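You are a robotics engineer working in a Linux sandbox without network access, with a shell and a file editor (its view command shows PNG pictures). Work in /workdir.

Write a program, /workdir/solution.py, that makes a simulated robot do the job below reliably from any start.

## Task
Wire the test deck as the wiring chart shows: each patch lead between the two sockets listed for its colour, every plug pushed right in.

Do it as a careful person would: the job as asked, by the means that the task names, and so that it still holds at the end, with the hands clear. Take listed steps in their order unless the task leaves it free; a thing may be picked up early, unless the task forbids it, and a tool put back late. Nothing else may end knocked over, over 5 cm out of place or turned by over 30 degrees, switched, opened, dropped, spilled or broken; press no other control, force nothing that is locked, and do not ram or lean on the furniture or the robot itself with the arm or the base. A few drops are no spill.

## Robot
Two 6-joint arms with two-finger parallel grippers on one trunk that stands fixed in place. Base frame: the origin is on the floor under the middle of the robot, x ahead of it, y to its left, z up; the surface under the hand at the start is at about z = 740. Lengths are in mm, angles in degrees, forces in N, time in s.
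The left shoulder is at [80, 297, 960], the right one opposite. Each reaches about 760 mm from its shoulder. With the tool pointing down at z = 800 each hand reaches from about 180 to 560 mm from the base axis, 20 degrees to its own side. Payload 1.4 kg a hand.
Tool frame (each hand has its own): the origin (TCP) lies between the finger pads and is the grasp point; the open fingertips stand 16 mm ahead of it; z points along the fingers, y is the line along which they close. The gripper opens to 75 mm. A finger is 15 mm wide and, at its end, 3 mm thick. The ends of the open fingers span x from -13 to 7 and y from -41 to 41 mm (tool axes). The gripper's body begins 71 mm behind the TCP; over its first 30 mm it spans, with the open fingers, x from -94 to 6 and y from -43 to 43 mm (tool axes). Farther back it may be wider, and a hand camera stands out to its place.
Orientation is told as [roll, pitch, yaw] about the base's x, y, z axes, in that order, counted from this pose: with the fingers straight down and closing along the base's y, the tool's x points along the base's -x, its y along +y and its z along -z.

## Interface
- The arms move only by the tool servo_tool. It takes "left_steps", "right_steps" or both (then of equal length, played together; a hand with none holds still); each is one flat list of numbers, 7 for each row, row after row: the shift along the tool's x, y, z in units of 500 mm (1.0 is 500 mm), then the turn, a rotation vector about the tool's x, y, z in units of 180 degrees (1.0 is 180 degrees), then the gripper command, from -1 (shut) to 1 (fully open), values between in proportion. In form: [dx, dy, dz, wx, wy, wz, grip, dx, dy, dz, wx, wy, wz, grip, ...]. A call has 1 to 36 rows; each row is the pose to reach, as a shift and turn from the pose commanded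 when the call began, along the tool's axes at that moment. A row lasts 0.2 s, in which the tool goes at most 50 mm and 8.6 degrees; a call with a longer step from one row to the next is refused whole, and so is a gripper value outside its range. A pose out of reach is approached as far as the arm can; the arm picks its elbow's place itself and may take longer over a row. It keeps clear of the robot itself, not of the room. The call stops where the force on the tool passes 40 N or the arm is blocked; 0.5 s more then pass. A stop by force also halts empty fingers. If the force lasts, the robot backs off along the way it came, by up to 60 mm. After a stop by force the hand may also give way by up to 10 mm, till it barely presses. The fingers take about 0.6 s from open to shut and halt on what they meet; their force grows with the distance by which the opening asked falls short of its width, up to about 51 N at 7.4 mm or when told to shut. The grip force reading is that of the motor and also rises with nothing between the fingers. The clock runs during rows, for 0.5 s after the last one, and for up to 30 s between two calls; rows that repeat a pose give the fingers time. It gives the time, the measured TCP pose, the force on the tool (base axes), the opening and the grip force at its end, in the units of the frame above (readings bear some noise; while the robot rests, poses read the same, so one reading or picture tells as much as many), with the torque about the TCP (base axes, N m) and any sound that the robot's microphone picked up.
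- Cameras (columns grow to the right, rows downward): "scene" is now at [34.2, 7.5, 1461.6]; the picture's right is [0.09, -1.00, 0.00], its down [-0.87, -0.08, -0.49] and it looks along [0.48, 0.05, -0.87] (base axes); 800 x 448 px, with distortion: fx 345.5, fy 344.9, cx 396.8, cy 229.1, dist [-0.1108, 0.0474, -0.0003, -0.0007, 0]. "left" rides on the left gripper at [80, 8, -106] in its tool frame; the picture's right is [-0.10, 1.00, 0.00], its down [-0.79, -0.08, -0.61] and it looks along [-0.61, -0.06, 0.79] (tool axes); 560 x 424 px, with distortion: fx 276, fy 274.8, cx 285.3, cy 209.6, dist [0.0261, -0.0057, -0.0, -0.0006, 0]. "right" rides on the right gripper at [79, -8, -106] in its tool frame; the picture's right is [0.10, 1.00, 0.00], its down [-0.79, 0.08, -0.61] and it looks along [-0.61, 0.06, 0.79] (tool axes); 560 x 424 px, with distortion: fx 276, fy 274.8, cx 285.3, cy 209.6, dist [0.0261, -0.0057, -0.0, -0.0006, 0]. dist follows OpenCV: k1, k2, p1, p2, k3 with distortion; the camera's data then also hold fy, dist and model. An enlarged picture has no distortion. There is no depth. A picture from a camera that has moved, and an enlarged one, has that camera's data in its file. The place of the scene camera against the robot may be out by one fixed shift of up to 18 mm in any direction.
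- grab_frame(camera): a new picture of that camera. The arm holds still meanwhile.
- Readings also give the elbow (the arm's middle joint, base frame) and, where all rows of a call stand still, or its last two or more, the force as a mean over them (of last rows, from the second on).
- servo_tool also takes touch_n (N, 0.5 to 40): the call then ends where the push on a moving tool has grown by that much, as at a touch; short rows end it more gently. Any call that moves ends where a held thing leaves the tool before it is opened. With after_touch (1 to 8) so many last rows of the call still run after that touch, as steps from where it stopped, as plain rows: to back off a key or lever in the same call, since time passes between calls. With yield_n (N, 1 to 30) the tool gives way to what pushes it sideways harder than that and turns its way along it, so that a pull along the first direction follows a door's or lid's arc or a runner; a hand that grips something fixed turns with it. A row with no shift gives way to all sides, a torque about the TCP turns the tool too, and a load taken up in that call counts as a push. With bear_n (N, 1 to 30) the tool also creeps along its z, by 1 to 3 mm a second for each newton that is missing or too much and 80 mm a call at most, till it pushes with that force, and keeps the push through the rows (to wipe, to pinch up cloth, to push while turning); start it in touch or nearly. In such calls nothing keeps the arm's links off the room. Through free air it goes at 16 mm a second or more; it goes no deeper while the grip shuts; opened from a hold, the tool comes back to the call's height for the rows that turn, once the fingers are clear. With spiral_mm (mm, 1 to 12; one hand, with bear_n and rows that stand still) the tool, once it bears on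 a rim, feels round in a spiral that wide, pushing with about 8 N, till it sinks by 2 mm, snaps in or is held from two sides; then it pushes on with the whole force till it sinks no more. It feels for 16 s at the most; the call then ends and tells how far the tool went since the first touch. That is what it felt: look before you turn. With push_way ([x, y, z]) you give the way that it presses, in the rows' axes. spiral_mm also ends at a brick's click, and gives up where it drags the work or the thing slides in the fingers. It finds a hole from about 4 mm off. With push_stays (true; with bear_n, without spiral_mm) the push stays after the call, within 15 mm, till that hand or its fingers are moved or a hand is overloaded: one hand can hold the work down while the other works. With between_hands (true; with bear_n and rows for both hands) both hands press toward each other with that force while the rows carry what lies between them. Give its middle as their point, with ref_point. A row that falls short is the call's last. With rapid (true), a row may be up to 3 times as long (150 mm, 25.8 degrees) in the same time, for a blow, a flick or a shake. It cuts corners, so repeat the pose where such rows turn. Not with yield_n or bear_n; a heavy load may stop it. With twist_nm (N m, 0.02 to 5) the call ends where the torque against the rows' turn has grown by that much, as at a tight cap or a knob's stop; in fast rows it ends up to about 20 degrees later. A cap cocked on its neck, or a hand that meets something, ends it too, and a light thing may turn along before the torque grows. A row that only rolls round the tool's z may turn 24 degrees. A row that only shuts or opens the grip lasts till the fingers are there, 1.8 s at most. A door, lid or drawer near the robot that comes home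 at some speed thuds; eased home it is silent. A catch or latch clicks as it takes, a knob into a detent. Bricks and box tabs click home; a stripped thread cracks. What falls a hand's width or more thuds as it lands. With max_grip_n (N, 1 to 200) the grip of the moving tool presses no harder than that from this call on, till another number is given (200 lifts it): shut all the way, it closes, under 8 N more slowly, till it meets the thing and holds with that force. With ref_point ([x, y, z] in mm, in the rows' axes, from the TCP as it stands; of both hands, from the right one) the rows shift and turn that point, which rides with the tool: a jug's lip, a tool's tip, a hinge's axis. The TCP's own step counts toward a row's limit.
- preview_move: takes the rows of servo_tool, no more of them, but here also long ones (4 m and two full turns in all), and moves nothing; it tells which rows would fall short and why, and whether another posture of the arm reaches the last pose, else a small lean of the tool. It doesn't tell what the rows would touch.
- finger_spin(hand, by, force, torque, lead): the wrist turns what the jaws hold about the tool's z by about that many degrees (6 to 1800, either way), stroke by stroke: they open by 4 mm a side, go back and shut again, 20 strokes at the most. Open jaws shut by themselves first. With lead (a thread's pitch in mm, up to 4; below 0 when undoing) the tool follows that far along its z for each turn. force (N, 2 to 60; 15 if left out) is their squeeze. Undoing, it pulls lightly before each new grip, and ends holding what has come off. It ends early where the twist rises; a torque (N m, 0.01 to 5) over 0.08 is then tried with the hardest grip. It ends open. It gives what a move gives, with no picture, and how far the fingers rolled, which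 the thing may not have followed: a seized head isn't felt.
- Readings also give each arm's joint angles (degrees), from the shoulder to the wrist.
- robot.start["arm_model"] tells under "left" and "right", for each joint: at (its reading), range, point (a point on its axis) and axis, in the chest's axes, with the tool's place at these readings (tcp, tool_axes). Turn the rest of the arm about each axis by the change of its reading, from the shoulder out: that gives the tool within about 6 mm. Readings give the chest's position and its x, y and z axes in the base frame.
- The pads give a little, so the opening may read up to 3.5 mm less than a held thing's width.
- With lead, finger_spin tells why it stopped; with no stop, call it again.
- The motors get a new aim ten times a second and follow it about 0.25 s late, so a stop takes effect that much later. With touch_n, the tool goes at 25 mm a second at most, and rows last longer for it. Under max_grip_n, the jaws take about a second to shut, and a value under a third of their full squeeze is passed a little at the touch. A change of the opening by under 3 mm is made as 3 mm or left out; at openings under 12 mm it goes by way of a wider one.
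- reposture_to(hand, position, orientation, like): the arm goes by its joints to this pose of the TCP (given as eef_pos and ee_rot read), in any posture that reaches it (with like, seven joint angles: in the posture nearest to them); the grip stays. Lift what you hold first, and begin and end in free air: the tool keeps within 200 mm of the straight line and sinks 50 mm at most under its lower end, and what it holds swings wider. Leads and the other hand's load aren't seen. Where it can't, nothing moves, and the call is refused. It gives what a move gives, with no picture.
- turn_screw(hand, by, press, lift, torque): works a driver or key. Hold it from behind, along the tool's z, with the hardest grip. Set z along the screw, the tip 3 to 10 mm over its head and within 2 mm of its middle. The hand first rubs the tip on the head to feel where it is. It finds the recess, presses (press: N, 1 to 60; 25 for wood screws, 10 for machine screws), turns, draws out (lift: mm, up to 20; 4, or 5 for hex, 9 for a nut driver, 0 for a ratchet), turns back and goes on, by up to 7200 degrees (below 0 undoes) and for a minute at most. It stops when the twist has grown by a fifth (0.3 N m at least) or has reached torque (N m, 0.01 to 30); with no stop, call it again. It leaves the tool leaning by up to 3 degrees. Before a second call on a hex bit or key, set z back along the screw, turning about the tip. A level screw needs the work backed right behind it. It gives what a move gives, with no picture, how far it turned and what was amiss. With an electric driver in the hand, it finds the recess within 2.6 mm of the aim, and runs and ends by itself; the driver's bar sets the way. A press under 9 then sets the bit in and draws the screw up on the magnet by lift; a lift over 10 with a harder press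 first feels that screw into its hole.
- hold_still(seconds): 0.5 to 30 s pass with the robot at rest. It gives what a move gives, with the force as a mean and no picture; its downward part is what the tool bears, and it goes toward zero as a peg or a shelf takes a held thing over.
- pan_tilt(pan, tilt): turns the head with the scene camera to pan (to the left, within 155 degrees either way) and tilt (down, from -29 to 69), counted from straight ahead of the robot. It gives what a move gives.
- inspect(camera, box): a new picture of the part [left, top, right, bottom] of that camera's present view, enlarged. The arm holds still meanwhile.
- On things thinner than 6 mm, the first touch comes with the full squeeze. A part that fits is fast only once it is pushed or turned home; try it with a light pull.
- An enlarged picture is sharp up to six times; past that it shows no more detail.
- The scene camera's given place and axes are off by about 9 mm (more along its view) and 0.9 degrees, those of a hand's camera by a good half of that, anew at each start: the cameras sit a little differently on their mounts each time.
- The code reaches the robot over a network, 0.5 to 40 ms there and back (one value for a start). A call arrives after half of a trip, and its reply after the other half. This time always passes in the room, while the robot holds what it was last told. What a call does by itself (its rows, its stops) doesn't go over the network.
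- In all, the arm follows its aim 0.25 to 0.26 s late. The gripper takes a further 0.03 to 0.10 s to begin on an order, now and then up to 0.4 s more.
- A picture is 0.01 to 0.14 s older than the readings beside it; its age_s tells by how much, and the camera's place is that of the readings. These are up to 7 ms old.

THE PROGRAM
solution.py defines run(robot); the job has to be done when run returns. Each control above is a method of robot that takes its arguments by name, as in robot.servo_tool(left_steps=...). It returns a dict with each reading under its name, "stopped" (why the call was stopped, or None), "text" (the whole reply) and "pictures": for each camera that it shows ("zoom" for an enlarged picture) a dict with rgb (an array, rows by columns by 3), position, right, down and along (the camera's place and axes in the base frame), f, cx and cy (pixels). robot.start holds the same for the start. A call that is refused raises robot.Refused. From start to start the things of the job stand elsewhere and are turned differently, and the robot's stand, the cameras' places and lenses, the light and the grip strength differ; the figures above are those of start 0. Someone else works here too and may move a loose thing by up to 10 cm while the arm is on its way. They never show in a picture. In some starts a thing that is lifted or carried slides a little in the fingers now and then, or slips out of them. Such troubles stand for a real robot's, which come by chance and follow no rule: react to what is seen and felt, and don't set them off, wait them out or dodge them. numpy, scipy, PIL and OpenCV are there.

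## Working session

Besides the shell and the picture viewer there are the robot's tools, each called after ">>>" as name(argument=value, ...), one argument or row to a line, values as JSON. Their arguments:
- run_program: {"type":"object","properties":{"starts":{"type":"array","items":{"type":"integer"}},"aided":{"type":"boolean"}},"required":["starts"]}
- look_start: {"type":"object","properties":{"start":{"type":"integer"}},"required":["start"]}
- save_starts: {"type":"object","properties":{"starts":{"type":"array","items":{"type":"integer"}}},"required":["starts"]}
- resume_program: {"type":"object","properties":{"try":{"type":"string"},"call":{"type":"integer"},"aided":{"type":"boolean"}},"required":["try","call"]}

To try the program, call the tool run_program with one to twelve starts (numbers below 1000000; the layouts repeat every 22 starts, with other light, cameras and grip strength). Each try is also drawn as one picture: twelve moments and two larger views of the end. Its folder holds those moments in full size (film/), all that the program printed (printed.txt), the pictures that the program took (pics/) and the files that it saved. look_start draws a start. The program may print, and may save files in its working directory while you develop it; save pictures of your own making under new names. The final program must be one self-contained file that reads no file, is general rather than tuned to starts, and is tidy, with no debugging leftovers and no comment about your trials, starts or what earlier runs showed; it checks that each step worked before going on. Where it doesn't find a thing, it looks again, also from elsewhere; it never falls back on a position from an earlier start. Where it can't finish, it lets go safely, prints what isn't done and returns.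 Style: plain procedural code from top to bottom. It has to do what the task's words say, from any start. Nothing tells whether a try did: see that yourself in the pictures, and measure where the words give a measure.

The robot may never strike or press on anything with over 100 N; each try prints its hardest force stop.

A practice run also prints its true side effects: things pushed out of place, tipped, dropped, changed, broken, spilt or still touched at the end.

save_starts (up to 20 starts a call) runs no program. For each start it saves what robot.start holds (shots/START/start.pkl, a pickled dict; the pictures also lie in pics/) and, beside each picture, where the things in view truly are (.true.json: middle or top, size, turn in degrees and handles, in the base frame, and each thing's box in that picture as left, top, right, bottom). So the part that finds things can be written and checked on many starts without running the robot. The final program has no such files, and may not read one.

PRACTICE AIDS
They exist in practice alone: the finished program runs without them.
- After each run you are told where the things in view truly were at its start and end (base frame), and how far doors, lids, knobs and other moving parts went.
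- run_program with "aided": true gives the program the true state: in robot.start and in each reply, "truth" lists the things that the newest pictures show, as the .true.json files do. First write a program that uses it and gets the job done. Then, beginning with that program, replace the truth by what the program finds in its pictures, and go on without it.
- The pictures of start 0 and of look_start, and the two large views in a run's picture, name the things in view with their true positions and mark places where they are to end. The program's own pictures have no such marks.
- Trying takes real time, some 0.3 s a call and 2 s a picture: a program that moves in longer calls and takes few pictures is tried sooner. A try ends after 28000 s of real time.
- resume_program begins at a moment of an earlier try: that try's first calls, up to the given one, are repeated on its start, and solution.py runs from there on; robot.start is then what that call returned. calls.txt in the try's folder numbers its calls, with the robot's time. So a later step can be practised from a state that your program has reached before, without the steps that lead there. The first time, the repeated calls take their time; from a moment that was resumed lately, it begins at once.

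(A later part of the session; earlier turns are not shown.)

>>> run_program(
  starts=[53,54,55,56,57,60,61,63,68,69,71,72],
  aided=true,
)

```text
start 53: the program ran to its end; ended at 1815 s after 1084 calls; force stops 0; side effects: none; picture: runs/037_start53/film.png
truly, at the start (base frame, mm): blue patch lead middle [510.0, 301.0, 743.0]; blue banana plug middle [418.0, 338.0, 746.0], turned -97.0 degrees; blue banana plug middle [412.0, 287.0, 746.0], turned -97.0 degrees; red patch lead middle [457.0, 205.0, 743.0]; red banana plug middle [364.0, 241.0, 746.0], turned -96.0 degrees; red banana plug middle [359.0, 189.0, 746.0], turned -96.0 degrees; white patch lead middle [383.0, -248.0, 743.0]; white banana plug middle [290.0, -205.0, 746.0], turned -83.0 degrees; white banana plug middle [295.0, -256.0, 746.0], turned -84.0 degrees; yellow patch lead middle [519.0, -378.0, 743.0]; yellow banana plug middle [421.0, -394.0, 746.0], turned -66.0 degrees; yellow banana plug middle [442.0, -442.0, 746.0], turned -66.0 degrees; purple patch lead middle [624.0, 324.0, 743.0]; purple banana plug middle [550.0, 390.0, 746.0], turned -117.0 degrees; purple banana plug middle [526.0, 344.0, 746.0], turned -117.0 degrees; black patch lead middle [666.0, 218.0, 743.0]
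truly, at the end (base frame, mm): blue patch lead middle [440.0, -223.0, 796.0]; blue banana plug middle [375.0, -189.0, 781.0], turned -102.0 degrees; blue banana plug middle [475.0, -189.0, 781.0], turned -66.0 degrees; red patch lead middle [430.0, 44.0, 803.0]; red banana plug middle [375.0, 31.0, 781.0], turned -55.0 degrees; red banana plug middle [475.0, 75.0, 781.0], turned -13.0 degrees; white patch lead middle [422.0, 58.0, 804.0]; white banana plug middle [475.0, 31.0, 781.0], turned 99.0 degrees; white banana plug middle [375.0, 75.0, 781.0], turned -10.0 degrees; yellow patch lead middle [439.0, -121.0, 822.0]; yellow banana plug middle [375.0, -101.0, 781.0], turned -117.0 degrees; yellow banana plug middle [475.0, -57.0, 781.0], turned -32.0 degrees; purple patch lead middle [505.0, -90.0, 833.0]; purple banana plug middle [475.0, -13.0, 781.0], turned 83.0 degrees; purple banana plug middle [475.0, -145.0, 781.0], turned -145.0 degrees; black patch lead middle [420.0, 167.0, 799.0]

start 54: the program ran to its end; ended at 1775 s after 1109 calls; force stops 0; side effects: none; picture: runs/037_start54/film.png
truly, at the start (base frame, mm): blue patch lead middle [472.0, 453.0, 743.0]; blue banana plug middle [380.0, 491.0, 746.0], turned -97.0 degrees; blue banana plug middle [374.0, 439.0, 746.0], turned -97.0 degrees; red patch lead middle [463.0, 338.0, 743.0]; red banana plug middle [364.0, 343.0, 746.0], turned -70.0 degrees; red banana plug middle [382.0, 294.0, 746.0], turned -70.0 degrees; white patch lead middle [408.0, -247.0, 743.0]; white banana plug middle [342.0, -177.0, 746.0], turned -128.0 degrees; white banana plug middle [310.0, -218.0, 746.0], turned -128.0 degrees; yellow patch lead middle [520.0, -294.0, 743.0];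 yellow banana plug middle [421.0, -298.0, 746.0], turned -73.0 degrees; yellow banana plug middle [436.0, -347.0, 746.0], turned -73.0 degrees; purple patch lead middle [718.0, 395.0, 743.0]; black patch lead middle [619.0, 312.0, 743.0]; black banana plug middle [526.0, 346.0, 746.0], turned -95.0 degrees; black banana plug middle [522.0, 295.0, 746.0], turned -95.0 degrees
truly, at the end (base frame, mm): blue patch lead middle [438.0, -127.0, 804.0]; blue banana plug middle [375.0, -89.0, 781.0], turned -108.0 degrees; blue banana plug middle [475.0, -89.0, 781.0], turned -60.0 degrees; red patch lead middle [423.0, 176.0, 803.0]; red banana plug middle [475.0, 175.0, 781.0], turned -168.0 degrees; red banana plug middle [375.0, 131.0, 781.0], turned -48.0 degrees; white patch lead middle [432.0, 187.0, 829.0]; white banana plug middle [475.0, 131.0, 781.0], turned 160.0 degrees; white banana plug middle [375.0, 175.0, 781.0], turned -61.0 degrees; yellow patch lead middle [427.0, 48.0, 804.0]; yellow banana plug middle [475.0, 43.0, 781.0], turned 169.0 degrees; yellow banana plug middle [375.0, -1.0, 781.0], turned -60.0 degrees; purple patch lead middle [515.0, 26.0, 810.0]; purple banana plug middle [475.0, -45.0, 781.0], turned -102.0 degrees; purple banana plug middle [475.0, 87.0, 781.0], turned -43.0 degrees; black patch lead middle [431.0, 251.0, 790.0]

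start 55: the program ran to its end; ended at 2191 s after 1287 calls; force stops 0; side effects: none; picture: runs/037_start55/film.png
truly, at the start (base frame, mm): blue patch lead middle [449.0, 506.0, 743.0]; blue banana plug middle [358.0, 544.0, 746.0], turned -97.0 degrees; blue banana plug middle [351.0, 493.0, 746.0], turned -97.0 degrees; red patch lead middle [380.0, 381.0, 743.0]; red banana plug middle [282.0, 365.0, 746.0], turned -66.0 degrees; red banana plug middle [303.0, 318.0, 746.0], turned -66.0 degrees; white patch lead middle [416.0, -173.0, 743.0]; white banana plug middle [331.0, -126.0, 746.0], turned -108.0 degrees; white banana plug middle [315.0, -176.0, 746.0], turned -108.0 degrees; yellow patch lead middle [520.0, -215.0, 743.0]; yellow banana plug middle [420.0, -217.0, 746.0], turned -74.0 degrees; yellow banana plug middle [435.0, -267.0, 746.0], turned -74.0 degrees; purple banana plug middle [538.0, 508.0, 746.0], turned -98.0 degrees; purple banana plug middle [531.0, 457.0, 746.0], turned -98.0 degrees; black patch lead middle [673.0, 394.0, 743.0]; black banana plug middle [580.0, 360.0, 746.0], turned -85.0 degrees
truly, at the end (base frame, mm): blue patch lead middle [468.0, -44.0, 817.0]; blue banana plug middle [475.0, -39.0, 781.0], turned -60.0 degrees; blue banana plug middle [375.0, -39.0, 781.0], turned -58.0 degrees; red patch lead middle [459.0, 165.0, 809.0]; red banana plug middle [475.0, 225.0, 781.0], turned -175.0 degrees; red banana plug middle [375.0, 181.0, 781.0], turned -53.0 degrees; white patch lead middle [448.0, 243.0, 827.0]; white banana plug middle [475.0, 181.0, 781.0], turned -164.0 degrees; white banana plug middle [375.0, 225.0, 781.0], turned -63.0 degrees; yellow patch lead middle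 [428.0, 83.0, 806.0]; yellow banana plug middle [475.0, 93.0, 782.0], turned 144.0 degrees; yellow banana plug middle [375.0, 49.0, 781.0], turned -48.0 degrees; purple patch lead middle [464.0, 82.0, 793.0]; purple banana plug middle [475.0, 5.0, 781.0], turned -120.0 degrees; purple banana plug middle [475.0, 137.0, 781.0], turned 80.0 degrees; black patch lead middle [434.0, 303.0, 788.0]

start 56: the program ran to its end; ended at 1993 s after 1244 calls; force stops 1, the hardest at 40 N; side effects: none; picture: runs/037_start56/film.png
truly, at the start (base frame, mm): blue patch lead middle [482.0, 497.0, 750.0]; blue banana plug middle [389.0, 464.0, 746.0], turned -52.0 degrees; blue banana plug middle [420.0, 423.0, 746.0], turned -52.0 degrees; red patch lead middle [421.0, 404.0, 743.0]; red banana plug middle [323.0, 389.0, 746.0], turned -66.0 degrees; red banana plug middle [344.0, 341.0, 746.0], turned -66.0 degrees; white patch lead middle [477.0, -209.0, 743.0]; white banana plug middle [383.0, -178.0, 746.0], turned -93.0 degrees; white banana plug middle [380.0, -229.0, 746.0], turned -93.0 degrees; yellow patch lead middle [369.0, -291.0, 743.0]; yellow banana plug middle [292.0, -227.0, 746.0], turned -114.0 degrees; yellow banana plug middle [271.0, -274.0, 746.0], turned -114.0 degrees; purple patch lead middle [704.0, 388.0, 743.0]; purple banana plug middle [618.0, 438.0, 746.0], turned -105.0 degrees; purple banana plug middle [604.0, 388.0, 746.0], turned -105.0 degrees; black patch lead middle [639.0, 306.0, 743.0]
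truly, at the end (base frame, mm): blue patch lead middle [442.0, -124.0, 806.0]; blue banana plug middle [375.0, -89.0, 781.0], turned -112.0 degrees; blue banana plug middle [475.0, -89.0, 781.0], turned -84.0 degrees; red patch lead middle [421.0, 191.0, 819.0]; red banana plug middle [475.0, 175.0, 781.0], turned -129.0 degrees; red banana plug middle [375.0, 131.0, 781.0], turned -49.0 degrees; white patch lead middle [262.0, -105.0, 757.0]; white banana plug middle [347.0, -161.0, 746.0], turned -179.0 degrees; white banana plug middle [260.0, 13.0, 746.0], turned 166.0 degrees; yellow patch lead middle [424.0, 21.0, 800.0]; yellow banana plug middle [475.0, 43.0, 781.0], turned -168.0 degrees; yellow banana plug middle [375.0, -1.0, 781.0], turned -108.0 degrees; purple patch lead middle [523.0, 25.0, 836.0]; purple banana plug middle [475.0, -45.0, 781.0], turned -15.0 degrees; purple banana plug middle [475.0, 87.0, 781.0], turned -24.0 degrees; black patch lead middle [434.0, 260.0, 804.0]
Not done: the white lead isn't in socket 10.
Not done: the white lead isn't in socket 3.

start 57: the program ran to its end; ended at 2365 s after 1314 calls; force stops 0; side effects: none; picture: runs/037_start57/film.png
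truly, at the start (base frame, mm): blue patch lead middle [448.0, 321.0, 743.0]; blue banana plug middle [361.0, 368.0, 746.0], turned -104.0 degrees; blue banana plug middle [348.0, 318.0, 746.0], turned -104.0 degrees; red patch lead middle [352.0, 172.0, 743.0]; red banana plug middle [277.0, 145.0, 746.0], turned -79.0 degrees; red banana plug middle [286.0, 94.0, 746.0], turned -79.0 degrees; white patch lead middle [497.0, -329.0, 743.0]; white banana plug middle [413.0, -276.0, 746.0], turned -107.0 degrees; white banana plug middle [397.0, -326.0, 746.0], turned -107.0 degrees; yellow patch lead middle [381.0, -340.0, 743.0]; yellow banana plug middle [288.0, -296.0, 746.0], turned -75.0 degrees; yellow banana plug middle [302.0, -346.0, 746.0], turned -75.0 degrees; purple patch lead middle [710.0, 273.0, 744.0]; purple banana plug middle [615.0, 300.0, 746.0], turned -89.0 degrees; black patch lead middle [633.0, 229.0, 743.0]; black banana plug middle [534.0, 240.0, 746.0], turned -80.0 degrees
truly, at the end (base frame, mm): blue patch lead middle [447.0, -223.0, 799.0]; blue banana plug middle [375.0, -189.0, 781.0], turned -106.0 degrees; blue banana plug middle [475.0, -189.0, 781.0], turned -61.0 degrees; red patch lead middle [414.0, 95.0, 807.0]; red banana plug middle [375.0, 31.0, 782.0], turned -44.0 degrees; red banana plug middle [475.0, 75.0, 781.0], turned -15.0 degrees; white patch lead middle [429.0, 84.0, 823.0]; white banana plug middle [475.0, 31.0, 782.0], turned 152.0 degrees; white banana plug middle [375.0, 75.0, 782.0], turned -59.0 degrees; yellow patch lead middle [455.0, -114.0, 810.0]; yellow banana plug middle [375.0, -101.0, 781.0], turned -110.0 degrees; yellow banana plug middle [475.0, -57.0, 781.0], turned -175.0 degrees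; purple patch lead middle [511.0, -86.0, 813.0]; purple banana plug middle [475.0, -13.0, 781.0], turned 57.0 degrees; purple banana plug middle [475.0, -145.0, 781.0], turned -168.0 degrees; black patch lead middle [438.0, 150.0, 793.0]

start 60: the program ran to its end; ended at 1813 s after 1149 calls; force stops 1, the hardest at 57 N; side effects: none; picture: runs/037_start60/film.png
truly, at the start (base frame, mm): blue patch lead middle [437.0, 231.0, 743.0]; blue banana plug middle [367.0, 302.0, 746.0], turned -120.0 degrees; blue banana plug middle [341.0, 257.0, 746.0], turned -120.0 degrees; red patch lead middle [399.0, 169.0, 742.0]; red banana plug middle [314.0, 214.0, 746.0], turned -84.0 degrees; red banana plug middle [320.0, 163.0, 746.0], turned -84.0 degrees; white patch lead middle [386.0, -358.0, 743.0]; white banana plug middle [310.0, -332.0, 746.0], turned -112.0 degrees; white banana plug middle [291.0, -380.0, 746.0], turned -112.0 degrees; yellow patch lead middle [471.0, -382.0, 743.0]; yellow banana plug middle [377.0, -349.0, 746.0], turned -94.0 degrees; yellow banana plug middle [373.0, -401.0, 746.0], turned -94.0 degrees; purple patch lead middle [574.0, 330.0, 743.0]; purple banana plug middle [478.0, 304.0, 746.0], turned -59.0 degrees; purple banana plug middle [505.0, 259.0, 746.0], turned -60.0 degrees; black patch lead middle [558.0, 158.0, 743.0]
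truly, at the end (base frame, mm): blue patch lead middle [378.0, -276.0, 791.0]; blue banana plug middle [325.0, -239.0, 781.0], turned -140.0 degrees; blue banana plug middle [425.0, -239.0, 781.0], turned 40.0 degrees; red patch lead middle [409.0, 3.0, 794.0]; red banana plug middle [425.0, 25.0, 781.0], turned 158.0 degrees; red banana plug middle [325.0, -19.0, 781.0], turned -37.0 degrees; white patch lead middle [405.0, 22.0, 799.0]; white banana plug middle [325.0, 25.0, 781.0], turned -122.0 degrees; white banana plug middle [425.0, -19.0, 783.0], turned -27.0 degrees; yellow patch lead middle [371.0, -167.0, 832.0]; yellow banana plug middle [425.0, -107.0, 781.0], turned 109.0 degrees; yellow banana plug middle [325.0, -151.0, 781.0], turned -119.0 degrees; purple patch lead middle [404.0, -167.0, 800.0]; purple banana plug middle [425.0, -63.0, 781.0], turned 96.0 degrees; purple banana plug middle [425.0, -195.0, 781.0], turned 172.0 degrees; black patch lead middle [383.0, 113.0, 802.0]

start 61: the program ran to its end; ended at 1807 s after 1118 calls; force stops 1, the hardest at 40 N; side effects: none; picture: runs/037_start61/film.png
truly, at the start (base frame, mm): blue patch lead middle [453.0, 465.0, 743.0]; blue banana plug middle [354.0, 471.0, 746.0], turned -79.0 degrees; blue banana plug middle [364.0, 420.0, 746.0], turned -79.0 degrees; red patch lead middle [363.0, 284.0, 743.0]; red banana plug middle [275.0, 265.0, 746.0], turned -76.0 degrees; red banana plug middle [287.0, 215.0, 746.0], turned -76.0 degrees; white patch lead middle [491.0, -290.0, 743.0]; white banana plug middle [399.0, -251.0, 746.0], turned -98.0 degrees; white banana plug middle [392.0, -303.0, 746.0], turned -98.0 degrees; yellow patch lead middle [386.0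, -162.0, 743.0]; yellow banana plug middle [288.0, -176.0, 746.0], turned -61.0 degrees; yellow banana plug middle [313.0, -221.0, 746.0], turned -61.0 degrees; purple patch lead middle [662.0, 440.0, 743.0]; purple banana plug middle [582.0, 499.0, 746.0], turned -112.0 degrees; purple banana plug middle [563.0, 451.0, 746.0], turned -112.0 degrees; black patch lead middle [726.0, 329.0, 743.0]
truly, at the end (base frame, mm): blue patch lead middle [424.0, -135.0, 808.0]; blue banana plug middle [375.0, -89.0, 781.0], turned -110.0 degrees; blue banana plug middle [475.0, -89.0, 781.0], turned 22.0 degrees; red patch lead middle [419.0, 192.0, 805.0]; red banana plug middle [375.0, 131.0, 781.0], turned -51.0 degrees; red banana plug middle [475.0, 175.0, 781.0], turned -4.0 degrees; white patch lead middle [431.0, 190.0, 823.0]; white banana plug middle [475.0, 131.0, 781.0], turned 178.0 degrees; white banana plug middle [375.0, 175.0, 781.0], turned -55.0 degrees; yellow patch lead middle [444.0, -5.0, 821.0]; yellow banana plug middle [375.0, -1.0, 782.0], turned -106.0 degrees; yellow banana plug middle [475.0, 43.0, 781.0], turned 54.0 degrees; purple patch lead middle [455.0, 33.0, 807.0]; purple banana plug middle [475.0, -45.0, 781.0], turned 159.0 degrees; purple banana plug middle [475.0, 87.0, 781.0], turned -22.0 degrees; black patch lead middle [421.0, 263.0, 798.0]

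start 63: the program ran to its end; ended at 2036 s after 1231 calls; force stops 0; side effects: none; picture: runs/037_start63/film.png
truly, at the start (base frame, mm): blue patch lead middle [426.0, 490.0, 743.0]; blue banana plug middle [338.0, 537.0, 746.0], turned -103.0 degrees; blue banana plug middle [327.0, 486.0, 746.0], turned -103.0 degrees; red patch lead middle [434.0, 359.0, 743.0]; red banana plug middle [365.0, 429.0, 746.0], turned -119.0 degrees; red banana plug middle [338.0, 386.0, 746.0], turned -122.0 degrees; white patch lead middle [526.0, -168.0, 743.0]; white banana plug middle [455.0, -149.0, 746.0], turned -106.0 degrees; white banana plug middle [441.0, -199.0, 746.0], turned -106.0 degrees; yellow patch lead middle [428.0, -233.0, 743.0]; yellow banana plug middle [352.0, -168.0, 746.0], turned -113.0 degrees; yellow banana plug middle [332.0, -215.0, 746.0], turned -113.0 degrees; purple patch lead middle [704.0, 444.0, 743.0]; purple banana plug middle [621.0, 500.0, 746.0], turned -109.0 degrees; purple banana plug middle [605.0, 450.0, 746.0], turned -109.0 degrees; black patch lead middle [720.0, 350.0, 744.0]
truly, at the end (base frame, mm): blue patch lead middle [509.0, -58.0, 802.0]; blue banana plug middle [425.0, -39.0, 781.0], turned -104.0 degrees; blue banana plug middle [525.0, -39.0, 781.0], turned -20.0 degrees; red patch lead middle [486.0, 229.0, 809.0]; red banana plug middle [425.0, 181.0, 781.0], turned -49.0 degrees; red banana plug middle [525.0, 225.0, 781.0], turned 105.0 degrees; white patch lead middle [473.0, 229.0, 824.0]; white banana plug middle [525.0, 181.0, 781.0], turned 178.0 degrees; white banana plug middle [425.0, 225.0, 781.0], turned -59.0 degrees; yellow patch lead middle [479.0, 97.0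, 800.0]; yellow banana plug middle [525.0, 93.0, 782.0], turned 159.0 degrees; yellow banana plug middle [425.0, 49.0, 781.0], turned -53.0 degrees; purple patch lead middle [557.0, 75.0, 846.0]; purple banana plug middle [525.0, 5.0, 781.0], turned -109.0 degrees; purple banana plug middle [525.0, 137.0, 781.0], turned -52.0 degrees; black patch lead middle [486.0, 270.0, 797.0]

start 68: the program ran to its end; ended at 2274 s after 1481 calls; force stops 0; side effects: none; picture: runs/037_start68/film.png
truly, at the start (base frame, mm): blue patch lead middle [411.0, 486.0, 743.0]; blue banana plug middle [309.0, 492.0, 746.0], turned -72.0 degrees; blue banana plug middle [325.0, 443.0, 746.0], turned -72.0 degrees; red patch lead middle [329.0, 374.0, 743.0]; red banana plug middle [230.0, 366.0, 746.0], turned -70.0 degrees; red banana plug middle [248.0, 317.0, 746.0], turned -70.0 degrees; white patch lead middle [401.0, -233.0, 743.0]; white banana plug middle [325.0, -196.0, 746.0], turned -121.0 degrees; white banana plug middle [298.0, -240.0, 746.0], turned -121.0 degrees; yellow patch lead middle [479.0, -288.0, 743.0]; yellow banana plug middle [386.0, -252.0, 746.0], turned -93.0 degrees; yellow banana plug middle [382.0, -304.0, 746.0], turned -93.0 degrees; purple patch lead middle [650.0, 416.0, 743.0]; purple banana plug middle [562.0, 462.0, 746.0], turned -103.0 degrees; purple banana plug middle [550.0, 412.0, 746.0], turned -103.0 degrees; black patch lead middle [583.0, 291.0, 743.0]
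truly, at the end (base frame, mm): blue patch lead middle [390.0, -129.0, 797.0]; blue banana plug middle [325.0, -89.0, 781.0], turned -127.0 degrees; blue banana plug middle [425.0, -89.0, 781.0], turned -48.0 degrees; red patch lead middle [370.0, 139.0, 796.0]; red banana plug middle [425.0, 175.0, 781.0], turned -18.0 degrees; red banana plug middle [325.0, 131.0, 781.0], turned 10.0 degrees; white patch lead middle [392.0, 196.0, 797.0]; white banana plug middle [425.0, 131.0, 781.0], turned 173.0 degrees; white banana plug middle [325.0, 175.0, 781.0], turned -71.0 degrees; yellow patch lead middle [384.0, -9.0, 807.0]; yellow banana plug middle [325.0, -1.0, 781.0], turned -113.0 degrees; yellow banana plug middle [425.0, 43.0, 781.0], turned 36.0 degrees; purple patch lead middle [435.0, 44.0, 796.0]; purple banana plug middle [425.0, -45.0, 781.0], turned 129.0 degrees; purple banana plug middle [425.0, 87.0, 781.0], turned 69.0 degrees; black patch lead middle [583.0, 291.0, 743.0]
Not done: the black lead isn't in socket 1.
Not done: the black lead isn't in socket 9.

start 69: the program ran to its end; ended at 1764 s after 1071 calls; force stops 0; side effects: none; picture: runs/037_start69/film.png
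truly, at the start (base frame, mm): blue patch lead middle [470.0, 482.0, 743.0]; blue banana plug middle [368.0, 496.0, 746.0], turned -58.0 degrees; blue banana plug middle [396.0, 452.0, 746.0], turned -58.0 degrees; red patch lead middle [387.0, 284.0, 743.0]; red banana plug middle [301.0, 308.0, 746.0], turned -106.0 degrees; red banana plug middle [287.0, 258.0, 746.0], turned -106.0 degrees; white patch lead middle [372.0, -217.0, 743.0]; white banana plug middle [279.0, -181.0, 746.0], turned -96.0 degrees; white banana plug middle [274.0, -232.0, 746.0], turned -96.0 degrees; yellow patch lead middle [517.0, -261.0, 743.0]; yellow banana plug middle [418.0, -262.0, 746.0], turned -74.0 degrees; yellow banana plug middle [432.0, -312.0, 746.0], turned -74.0 degrees; purple patch lead middle [637.0, 450.0, 743.0]; purple banana plug middle [540.0, 471.0, 746.0], turned -87.0 degrees; purple banana plug middle [543.0, 419.0, 746.0], turned -87.0 degrees; black banana plug middle [573.0, 325.0, 746.0], turned -72.0 degrees
truly, at the end (base frame, mm): blue patch lead middle [443.0, -129.0, 801.0]; blue banana plug middle [375.0, -89.0, 781.0], turned -113.0 degrees; blue banana plug middle [475.0, -89.0, 781.0], turned 165.0 degrees; red patch lead middle [431.0, 182.0, 803.0]; red banana plug middle [375.0, 131.0, 781.0], turned -51.0 degrees; red banana plug middle [475.0, 175.0, 781.0], turned 118.0 degrees; white patch lead middle [418.0, 197.0, 814.0]; white banana plug middle [375.0, 175.0, 781.0], turned -23.0 degrees; white banana plug middle [475.0, 131.0, 781.0], turned -21.0 degrees; yellow patch lead middle [440.0, 0.0, 816.0]; yellow banana plug middle [375.0, -1.0, 781.0], turned -121.0 degrees; yellow banana plug middle [475.0, 43.0, 781.0],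 turned 54.0 degrees; purple patch lead middle [519.0, 25.0, 808.0]; purple banana plug middle [475.0, -45.0, 781.0], turned -149.0 degrees; purple banana plug middle [475.0, 87.0, 781.0], turned -168.0 degrees; black patch lead middle [435.0, 243.0, 793.0]

start 71: the program ran to its end; ended at 1722 s after 1061 calls; force stops 0; side effects: none; picture: runs/037_start71/film.png
truly, at the start (base frame, mm): blue patch lead middle [467.0, 446.0, 743.0]; blue banana plug middle [367.0, 469.0, 746.0], turned -72.0 degrees; blue banana plug middle [383.0, 419.0, 746.0], turned -72.0 degrees; red patch lead middle [368.0, 227.0, 743.0]; red banana plug middle [272.0, 247.0, 746.0], turned -89.0 degrees; red banana plug middle [273.0, 195.0, 746.0], turned -89.0 degrees; white patch lead middle [401.0, -235.0, 743.0]; white banana plug middle [302.0, -249.0, 746.0], turned -67.0 degrees; white banana plug middle [323.0, -297.0, 746.0], turned -67.0 degrees; yellow patch lead middle [477.0, -408.0, 743.0]; yellow banana plug middle [408.0, -336.0, 746.0], turned -121.0 degrees; yellow banana plug middle [381.0, -380.0, 746.0], turned -121.0 degrees; purple patch lead middle [731.0, 336.0, 743.0]; purple banana plug middle [649.0, 393.0, 746.0], turned -110.0 degrees; purple banana plug middle [632.0, 344.0, 746.0], turned -110.0 degrees; black patch lead middle [631.0, 313.0, 743.0]
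truly, at the end (base frame, mm): blue patch lead middle [444.0, -163.0, 795.0]; blue banana plug middle [475.0, -139.0, 781.0], turned 71.0 degrees; blue banana plug middle [375.0, -139.0, 781.0], turned -123.0 degrees; red patch lead middle [418.0, 134.0, 805.0]; red banana plug middle [475.0, 125.0, 781.0], turned 179.0 degrees; red banana plug middle [375.0, 81.0, 781.0], turned -44.0 degrees; white patch lead middle [433.0, 141.0, 825.0]; white banana plug middle [475.0, 81.0, 781.0], turned 167.0 degrees; white banana plug middle [375.0, 125.0, 781.0], turned -58.0 degrees; yellow patch lead middle [439.0, -63.0, 818.0]; yellow banana plug middle [375.0, -51.0, 781.0], turned -120.0 degrees; yellow banana plug middle [475.0, -7.0, 781.0], turned 12.0 degrees; purple patch lead middle [486.0, -42.0, 808.0]; purple banana plug middle [475.0, 37.0, 781.0], turned -137.0 degrees; purple banana plug middle [475.0, -95.0, 781.0], turned -156.0 degrees; black patch lead middle [441.0, 198.0, 794.0]

start 72: the program ran to its end; ended at 1635 s after 1041 calls; force stops 0; side effects: none; picture: runs/037_start72/film.png
truly, at the start (base frame, mm): blue patch lead middle [368.0, 312.0, 743.0]; blue banana plug middle [273.0, 340.0, 746.0], turned -91.0 degrees; blue banana plug middle [272.0, 288.0, 746.0], turned -91.0 degrees; red patch lead middle [413.0, 155.0, 743.0]; red banana plug middle [335.0, 212.0, 746.0], turned -117.0 degrees; red banana plug middle [311.0, 166.0, 746.0], turned -117.0 degrees; white patch lead middle [380.0, -325.0, 743.0]; white banana plug middle [290.0, -284.0, 746.0], turned -100.0 degrees; white banana plug middle [281.0, -335.0, 746.0], turned -100.0 degrees; yellow patch lead middle [538.0, -412.0, 743.0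]; yellow banana plug middle [436.0, -422.0, 746.0], turned -56.0 degrees; yellow banana plug middle [465.0, -464.0, 746.0], turned -56.0 degrees; purple patch lead middle [666.0, 235.0, 743.0]; purple banana plug middle [586.0, 301.0, 746.0], turned -116.0 degrees; purple banana plug middle [572.0, 251.0, 746.0], turned -118.0 degrees; black patch lead middle [629.0, 172.0, 744.0]
truly, at the end (base frame, mm): blue patch lead middle [443.0, -275.0, 790.0]; blue banana plug middle [375.0, -239.0, 781.0], turned -111.0 degrees; blue banana plug middle [475.0, -239.0, 781.0], turned -71.0 degrees; red patch lead middle [431.0, 37.0, 813.0]; red banana plug middle [375.0, -19.0, 781.0], turned -52.0 degrees; red banana plug middle [475.0, 25.0, 781.0], turned 80.0 degrees; white patch lead middle [435.0, 44.0, 833.0]; white banana plug middle [475.0, -19.0, 781.0], turned -106.0 degrees; white banana plug middle [375.0, 25.0, 781.0], turned -120.0 degrees; yellow patch lead middle [432.0, -163.0, 819.0]; yellow banana plug middle [375.0, -151.0, 781.0], turned -116.0 degrees; yellow banana plug middle [475.0, -107.0, 781.0], turned 10.0 degrees; purple patch lead middle [446.0, -158.0, 803.0]; purple banana plug middle [475.0, -195.0, 781.0], turned -159.0 degrees; purple banana plug middle [475.0, -63.0, 781.0], turned -121.0 degrees; black patch lead middle [440.0, 97.0, 796.0]
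```

```bash
cd /workdir; python3 dev/sm.py 037 | awk '/^==/ || /SB|UNPLUG|\(s[et]|>.*>|\^|X.*X/ ' | cut -c1-220
```

```text
== 037_start53 [407.2 -46.6  -0.52 1084 3090.73 missing [] steps 18
bla #74 l12 c6(167,310,w158) |1,-1,100 p3.2 RG |0,12,11 p2.9 RG |-3,6,11 40>.!(se-782)
bla #144 l0 c0(-103,280,w94) |2,6,92 p3.0 |-2,6,10 60>.!(se-782)
whi #302 r0 c0(-124,-221,w186) |0,7,91 p3.0 |8,5,0 p4.4 RG |-3,6,15 -30>ff.(st16) -30>ff.(st16) |-4,6,12 20>ff.......(st2)^^ |-3,3,18 70>f...!
gre #765 r12 c4(120,-405,w198) |-2,8,103 p3.2 |-2,10,12 -30>.!(se-782)
gre #812 r0 c0(-65,-271,w292) |1,6,89 p2.9 |-1,6,13 -60>f..!(se-782)
ora #984 r12 c3(159,-299,w152) |-1,4,100 p3.2 |-4,8,13 -30>..!(se-782)
ora #1035 r12r0a-25 c25(-86,-206,w282) |-7,17,102 p3.2 RG |-0,6,13 -60>.!(se-782)
== 037_start54 [430.9 68.2  -0.93 1109 2605.27 missing [] steps 23
pur #74 l12r15a-25 c29(197,323,w168) SB#83 its plug isn't between the fingers
bla #242 l6 c1(106,280,w176) |1,6,98 p2.8 |-2,12,12 p2.8 RG |-1,5,11 40>.!(se-782)
bla #308 l0 c0(-131,230,w164) |2,7,89 p2.8 |5,3,10 60>.!(se-782)
gre #750 r12r15 c9(168,-388,w148) |-6,6,104 p2.8 RG |1,5,11 -30>.!(se-782)
gre #801 r0 c0(-65,-253,w288) |2,5,92 p2.8 |0,5,20 -20>.!(se-782)
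ora #1016 l0 c7(-156,-42,w78) |1,6,90 p2.5 |-1,5,10 40>.!(se-782)
ora #1065 l0r15a-25 c22(-115,146,w116) |-3,4,89 p2.5 |-2,8,7 60>.!(se-782)
== 037_start55 [403.4 101.7  -0.91 1287 3475.65 missing [] steps 25
pur #133 l6 c7(-124,47,w180) |11,7,73 p3.1 RG |-2,7,12 40>ff.(st16) SB#185 something is in the left hand's way
pur #197 UNPLUG RG^^^ |0,6,12 70>.!
pur #232 l0 c0(-158,105,w66) |7,8,81 p2.7 RG |-4,8,11 30>ff.(st16) 30>ff.!
bla #421 l12 c3(156,297,w186) |-1,4,101 p2.7 |-5,6,11 40>!(se-782)
bla #470 l0 c1(-120,252,w162) |2,5,90 p2.7 |-4,5,11 60>.!(se-782)
whi #524 l12 c27(-88,-244,w160) |2,-6,24q36 p0.0 |0,-6,24q35 p0.0 |0,-6,25q37 p0.0 |0,-6,24q36 SB#572 its plug couldn't be turned upright
gre #884 l12 c3(-129,-87,w102) |-1,10,97 p2.7 |-0,10,12 40>.!(se-782)
gre #933 l12 c6(-124,75,w126) |-1,7,102 p2.7 |-2,9,13 60>f..!(se-782)
yel #1063 l6r15 c7(-120,54,w114) |-3,2,94 p2.7 |-4,6,11 60>ff.(st16) 60>.!(se1)
ora #1159 l0 c0(-150,-70,w94) |2,9,90 p2.7 |-1,8,11 40>.!(se-782)
ora #1208 UNPLUG RG^^^ |-0,5,11 40>.!(se-782)
ora #1242 l12 c3(-121,107,w102) |-1,6,100 p2.7 |-4,8,11 60>.!(se-782)
== 037_start56 [430.7 56.7  0.78 1244 3025.21 missing [3, 10] steps 28
pur #74 l12r15 c19(183,322,w166) SB#84 the left hand can't reach [608. 382. 819.]
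pur #175 l12 c8(-121,49,w204) |11,15,78 p3.0 RG |-2,6,26 SB#214 something is in the left hand's way
bla #408 l6 c2(116,230,w168) |1,5,98 p2.7 |-3,5,10 40>.!(se-782)
bla #458 l0 c0(-116,234,w174) |2,8,91 p2.7 |0,6,10 m3 60>...!(se-782)
whi #536 l0 c5(-159,-43,w84) SB#538 it wasn't where it had been seen
whi #548 l-6 c30(-159,-43,w82) SB#550 it wasn't where it had been seen
whi #560 l6 c54(-159,-43,w82) SB#562 it wasn't where it had been seen
whi #614 r0X c44(-130,-342,w266) SB#621 a move was stopped
gre #950 r12r-15a25 c24(182,-355,w196) |-6,2,102 p2.7 RG |0,5,10 -30>..!(se-782)
gre #1004 r12 c15(-100,-197,w252) |-6,4,94 p2.9 RG |3,4,19 -20>f.!(se-782)
ora #1096 l0 c0(-146,-20,w86) |-3,6,89 p2.9 |-5,12,11 p2.9 RG |0,5,11 40>!(se-782)
ora #1164 UNPLUG RG^^ |1,5,10 40>.!(se-782)
ora #1197 l12 c3(-131,124,w118) |-1,6,104 p2.9 |1,6,5 60>...!(se-782)
== 037_start57 [413.6 -11.1  -0.45 1314 4075.81 missing [] steps 24
pur #145 r0 c7(-85,-255,w200) |0,9,101 p2.8 |0,8,12 -60>ff.(st16) -60>.!
bla #221 l6 c1(113,275,w192) |1,6,96 p2.8 |-2,9,9 40>ff.(st-782) 40>f.!(se-782)
bla #281 l0 c0(-120,264,w152) |1,6,90 p2.5 |-1,6,9 60>.!(se-782)
red #335 l12 c10(-126,150,w210) |-1,9,102 p2.8 |-0,9,10 40>!(se1)
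whi #457 l0 c4(-163,27,w84) |2,9,90 p2.5 |3,6,12 40>!(se1)
whi #504 l0 c1(-123,239,w122) |1,7,91 p2.8 |-1,7,11 60>f!(se1)
yel #608 r12 c3(-138,-188,w226) |6,7,81 p2.5 RG |-1,10,14 -60>ff.(st16) -60>.!
blu #779 r0 c0(-115,-240,w150) |1,6,90 p2.8 |2,5,11 -60>ff.(st16) -60>f.!
gre #856 r6 c1(131,-356,w178) |1,5,97 p2.8 |-1,7,12 -30>!(se-782)
gre #903 r0 c2(-114,-217,w236) |8,15,79 p2.8 RG |1,7,12 -60>.!(se-782)
ora #959 r0 c0(-16,-247,w122) |1,6,90 p2.5 |-1,7,13 -30>.!(se-782)
ora #1007 UNPLUG RG^^^^ |1,7,12 -30>ff.(st-782) -30>ff.(st-782) |2,10,10 20>ff.(st-782) 20>ff.(st-782) |2,9,1 -70>ff.(st-782)^^ SB#1103 its plug isn't between the fingers
ora #1118 r0 c0(-144,-17,w290) |0,6,90 p2.5 |0,5,12 -30>.!(se-782)
ora #1166 UNPLUG RG^^^ |0,6,14 -30>.!(se-782)
ora #1201 UNPLUG RG^^^ |1,6,14 -30>.!(se-782)
ora #1235 l0r15a-25 c46(-109,-60,w110) |-3,4,88 p2.8 |-1,9,11 -60>.(st-782) -60>ff.(st-782) |-4,8,13 -10>....!(se-782)
== 037_start60 [373.7 -74.1  0.86 1149 2806.06 missing [] steps 27
pur #95 r12r15 c19(-166,61,w278) SB#108 the right hand can't get near [188. 14. 768
bla #238 l0 c0(89,240,w168) |2,5,90 p2.6 |-2,6,10 40>.!(se-782)
bla #285 l0 c13(-75,231,w182) SB#294 a move was stopped
bla #304 l-6 c38(-74,233,w178) SB#312 its plug isn't between the fingers
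bla #322 l6 c59(-77,231,w184) SB#330 its plug isn't between the fingers
bla #343 l-12 c3(-150,282,w168) SB#347 it wasn't where it had been seen
bla #357 l-18 c31(-150,282,w170) |4,4,61 p2.9 RG |-4,10,10 60>.!(se-782)
red #465 l-6 c16(-138,142,w196) SB#473 its plug isn't between the fingers
red #483 l-12r-15 c50(-139,137,w200) SB#491 its plug isn't between the fingers
red #501 l-6 c73(-140,134,w200) SB#509 its plug isn't between the fingers
whi #620 l-6 c16(-144,68,w184) |7,13,68 p2.9 RG |-2,9,12 40>..!(se2)
gre #818 r12 c3(208,-333,w158) |-1,6,102 p2.6 |-2,9,10 -30>!(se-782)
gre #868 r0r15 c10(-123,-196,w214) |1,19,90 p2.6 RG |-2,10,10 -60>.!(se-782)
ora #1037 r0 c0(41,-288,w142) |0,8,91 p2.6 |-0,9,9 -30>.!(se-782)
ora #1084 r12r0a-25 c32(-81,-206,w296) SB#1092 its plug isn't between the fingers
ora #1105 r6r-15a-25 c57(-78,-209,w306) |-2,9,93 p2.9 |2,10,12 -60>.!(se-782)
== 037_start61 [416.8 68.4  -0.40 1118 2842.79 missing [] steps 22
bla #199 l12r-15a25 c35(213,231,w184) SB#208 its plug isn't between the fingers
bla #279 l0 c0(-143,-41,w80) |2,9,89 p2.7 |0,8,9 40>....!(se-782)
bla #332 l0 c10(-129,228,w130) |2,7,89 p2.7 |-2,6,10 60>.!(se-782)
gre #624 r12 c4(164,-401,w162) |-8,7,105 p2.3 RG |2,4,14 -30>.!(se-782)
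gre #678 r0 c12(-72,-282,w248) |0,8,83 p2.7 |4,6,20 -30>..!(se-782)
yel #735 r0 c2(-116,-261,w226) |2,4,91 p2.7 |-1,6,14 -30>..!(se1)
yel #786 r12r-15 c9(-120,-163,w208) |9,15,81 p2.7 RG |-2,9,29 -20>ff.(st16) -20>ff..!
ora #1023 l-6r-15 c32(-195,-87,w138) |-3,10,85 p2.7 |3,9,9 40>.!(se-782)
ora #1071 l0 c1(-139,120,w118) |5,4,75 p2.7 RG |-2,7,12 60>.!(se-782)
== 037_start63 [491.7 114.1  -0.29 1231 3223.36 missing [] steps 25
pur #74 l12r15a-25 c32(134,334,w162) SB#83 its plug isn't between the fingers
red #283 l0 c5(-139,194,w152) SB#292 a move was stopped
bla #393 l0r-15 c39(-128,-266,w220) |4,8,87 p2.5 |5,5,11 40>.......(st-782)^^^^ |4,5,11 -10>ff.(st-782) -10>.!(se-782)
bla #483 l0 c4(-120,216,w138) |3,13,77 p2.5 RG |1,10,10 m2 60>f..!(se-782)
gre #704 l0 c1(-134,-96,w102) |1,8,88 p2.5 |1,7,10 40>f.!(se-782)
gre #753 l12 c4(-135,76,w134) |-1,3,101 p2.8 |-0,3,28 30>.......(st-782)^^^ |0,2,31 -20>.!(se-782)
yel #907 l6 c2(-140,56,w136) |-0,5,94 p2.5 |-3,7,20 30>.!(se1)
ora #1131 l0 c1(-133,-86,w96) |1,10,90 p2.5 |-1,9,12 40>.!(se-782)
ora #1181 l12r15 c15(-121,133,w140) |1,7,86 p2.5 |-0,6,11 60>....!(se-782)
== 037_start68 [360.3 59.4  -0.21 1481 3619.21 missing [1, 9] steps 28
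pur #124 UNPLUG RG^^^ |0,5,12 70>.!
red #215 l-12 c3(-122,254,w200) |-0,7,79 p2.7 |-2,8,9 40>!(se1)
red #262 l18r-15a25bX c87(-135,113,w194) SB#270 something is in the left hand's way
red #280 UNPLUG RG^^ |-0,4,13 40>!
red #312 l6r0a-25 c27(-121,154,w138) |5,9,88 p2.7 RG |-1,8,12 -60>.......(st2)^^ |0,1,13 -10>.......(st2)^^^ |3,-4,13 p2.5 RG |-3,5,9 -100>.!
bla #467 r6bXC c57(164,-446,w0) SB#475 its plug isn't between the fingers
bla #509 r6bXC c57(182,-446,w0) SB#517 its plug isn't between the fingers
bla #551 r12bXC c60(207,-447,w0) SB#560 its plug isn't between the fingers
bla #594 r0bXC c63(-91,-454,w0) SB#602 its plug isn't between the fingers
bla #636 r0bXC c56(133,-445,w0) SB#644 its plug isn't between the fingers
bla #678 r0bXC c58(113,-447,w0) SB#687 its plug isn't between the fingers
bla #721 r0bXC c56(86,-446,w0) SB#729 its plug isn't between the fingers
bla #763 r0bXC c63(-49,-453,w0) SB#771 its plug isn't between the fingers
whi #809 l0r-15a25 c25(-154,-42,w64) |-3,11,93 p3.1 RG |-3,9,12 40>.......(st2)^ |-1,5,15 -10>.!
gre #1107 r12 c3(211,-376,w160) |-3,-0,103 p2.7 RG |-2,4,14 -30>..!(se-782)
gre #1163 r0 c0(-46,-258,w308) |2,6,91 p2.7 |-1,5,13 -60>.!(se-782)
yel #1276 r12 c3(-69,-226,w252) |10,18,83 p2.5 RG |3,3,8 -50>ff.(st16) -50>....!
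ora #1385 l6 c1(-146,-55,w88) |-0,9,96 p2.5 |-3,11,10 40>.!(se-782)
ora #1433 l6r-15 c9(-54,227,w134) |-4,14,104 p2.9 RG |-2,5,13 50>.!(se-782)
== 037_start69 [441.5 58.1  0.00 1071 2824.11 missing [] steps 20
bla #306 l12 c3(138,311,w200) |-1,6,101 p2.9 |-4,9,10 40>.!(se-782)
bla #354 l0 c1(-112,272,w150) |2,7,90 p2.8 |-2,5,10 60>.!(se-782)
whi #457 l0 c6(-132,242,w132) |7,7,75 p2.9 RG |-0,6,10 60>ff.(st16) 60>ff.!
gre #676 r12r15a-25 c26(200,-383,w172) |-7,2,103 p2.8 RG |-1,4,11 -30>.(st-782) -30>..!(se-782)
gre #739 r0r-15 c6(-84,-216,w278) |-3,7,90 p2.8 |-1,10,20 -30>.!(se-782)
yel #841 r12r-15 c10(-120,-185,w234) |1,9,87 p2.8 |4,6,27 -10>ff.(st16) -10>f.!
ora #936 l0 c0(-131,-53,w86) |2,7,88 p2.8 |-1,7,10 40>.!(se-782)
ora #985 l0 c1(-136,197,w142) SB#993 its plug isn't between the fingers
ora #1003 l12 c9(-125,149,w148) SB#1011 its plug isn't between the fingers
ora #1024 l12 c29(-132,194,w124) |0,4,97 p2.6 |-2,5,10 60>..!(se-782)
== 037_start71 [437.5 22.6  -0.09 1061 2704.80 missing [] steps 20
bla #312 l6 c1(109,314,w210) |1,6,97 p2.6 |-2,6,10 40>.!(se-782)
bla #360 l6 c1(-97,233,w144) |1,6,96 p2.6 |-3,6,11 m3 60>.!(se-782)
gre #681 r12 c3(147,-349,w180) |-4,5,102 p2.8 |-3,10,13 -30>.!(se-782)
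gre #728 r0 c0(-134,-201,w210) |6,14,76 p2.6 RG |-0,7,12 -50>.!(se-782)
ora #899 r0 c0(92,-304,w180) |-1,5,90 p2.6 |-2,8,13 -30>.......(st-782)^^^^ |-2,3,17 20>.!(se-782)
ora #976 UNPLUG RG^^^^ |1,5,13 -30>...!(se-782)
ora #1016 r12 c3(-131,-125,w242) |-2,6,102 p2.8 |-2,11,12 -50>.!(se-782)
== 037_start72 [436.9 -61.1  -0.32 1041 2577.12 missing [] steps 19
bla #187 l12 c3(112,263,w190) |-1,6,101 p3.3 |-2,8,9 40>.!(se-782)
bla #235 l0 c0(-88,311,w134) |2,3,90 p2.7 |-3,3,11 60>..!(se-782)
gre #694 r12r-15a25 c30(184,-352,w170) |-5,10,103 p3.3 RG |3,2,10 -30>!(se-782)
gre #744 r0 c1(-128,-200,w208) |10,14,75 p3.0 RG |-1,8,11 -60>.!(se-782)
ora #928 r6 c2(138,-239,w188) |-1,9,95 p3.0 |0,10,10 -30>!(se-782)
ora #975 r12 c4(-132,-121,w210) |2,12,120 p6.3 RG |6,-3,9 p2.7 RG |-1,7,11 -60>.!(se-782)
```

```bash
cd /workdir && ls && wc -l dev/p_*.py && cat dev/mk.sh && ls runs | tail -30
```

```text
dev
pics
runs
shots
solution.py
start0
  201 dev/p_arm.py
  139 dev/p_base.py
   93 dev/p_chart.py
   74 dev/p_dbg.py
   76 dev/p_deck.py
  100 dev/p_held.py
   87 dev/p_plugs.py
   54 dev/p_pnp.py
   33 dev/p_run.py
  122 dev/p_setup.py
  599 dev/p_work.py
 1578 total
#!/bin/bash
cd /workdir; f=""; for n in base deck chart plugs arm setup held work "$@"; do if [ -f dev/p_$n.py ]; then f="$f dev/p_$n.py"; else f="$f dev/$n.py"; fi; done
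cat $f > solution.py; python3 -c "import ast;ast.parse(open('solution.py').read())"; wc -l solution.py
031_start41
031_start42
031_start43
032_start44
032_start45
032_start46
032_start47
032_start48
032_start49
032_start50
032_start51
032_start52
032_start59
032_start64
033_start64
034_start50
035_start49
036_start64
037_start53
037_start54
037_start55
037_start56
037_start57
037_start60
037_start61
037_start63
037_start68
037_start69
037_start71
037_start72
```

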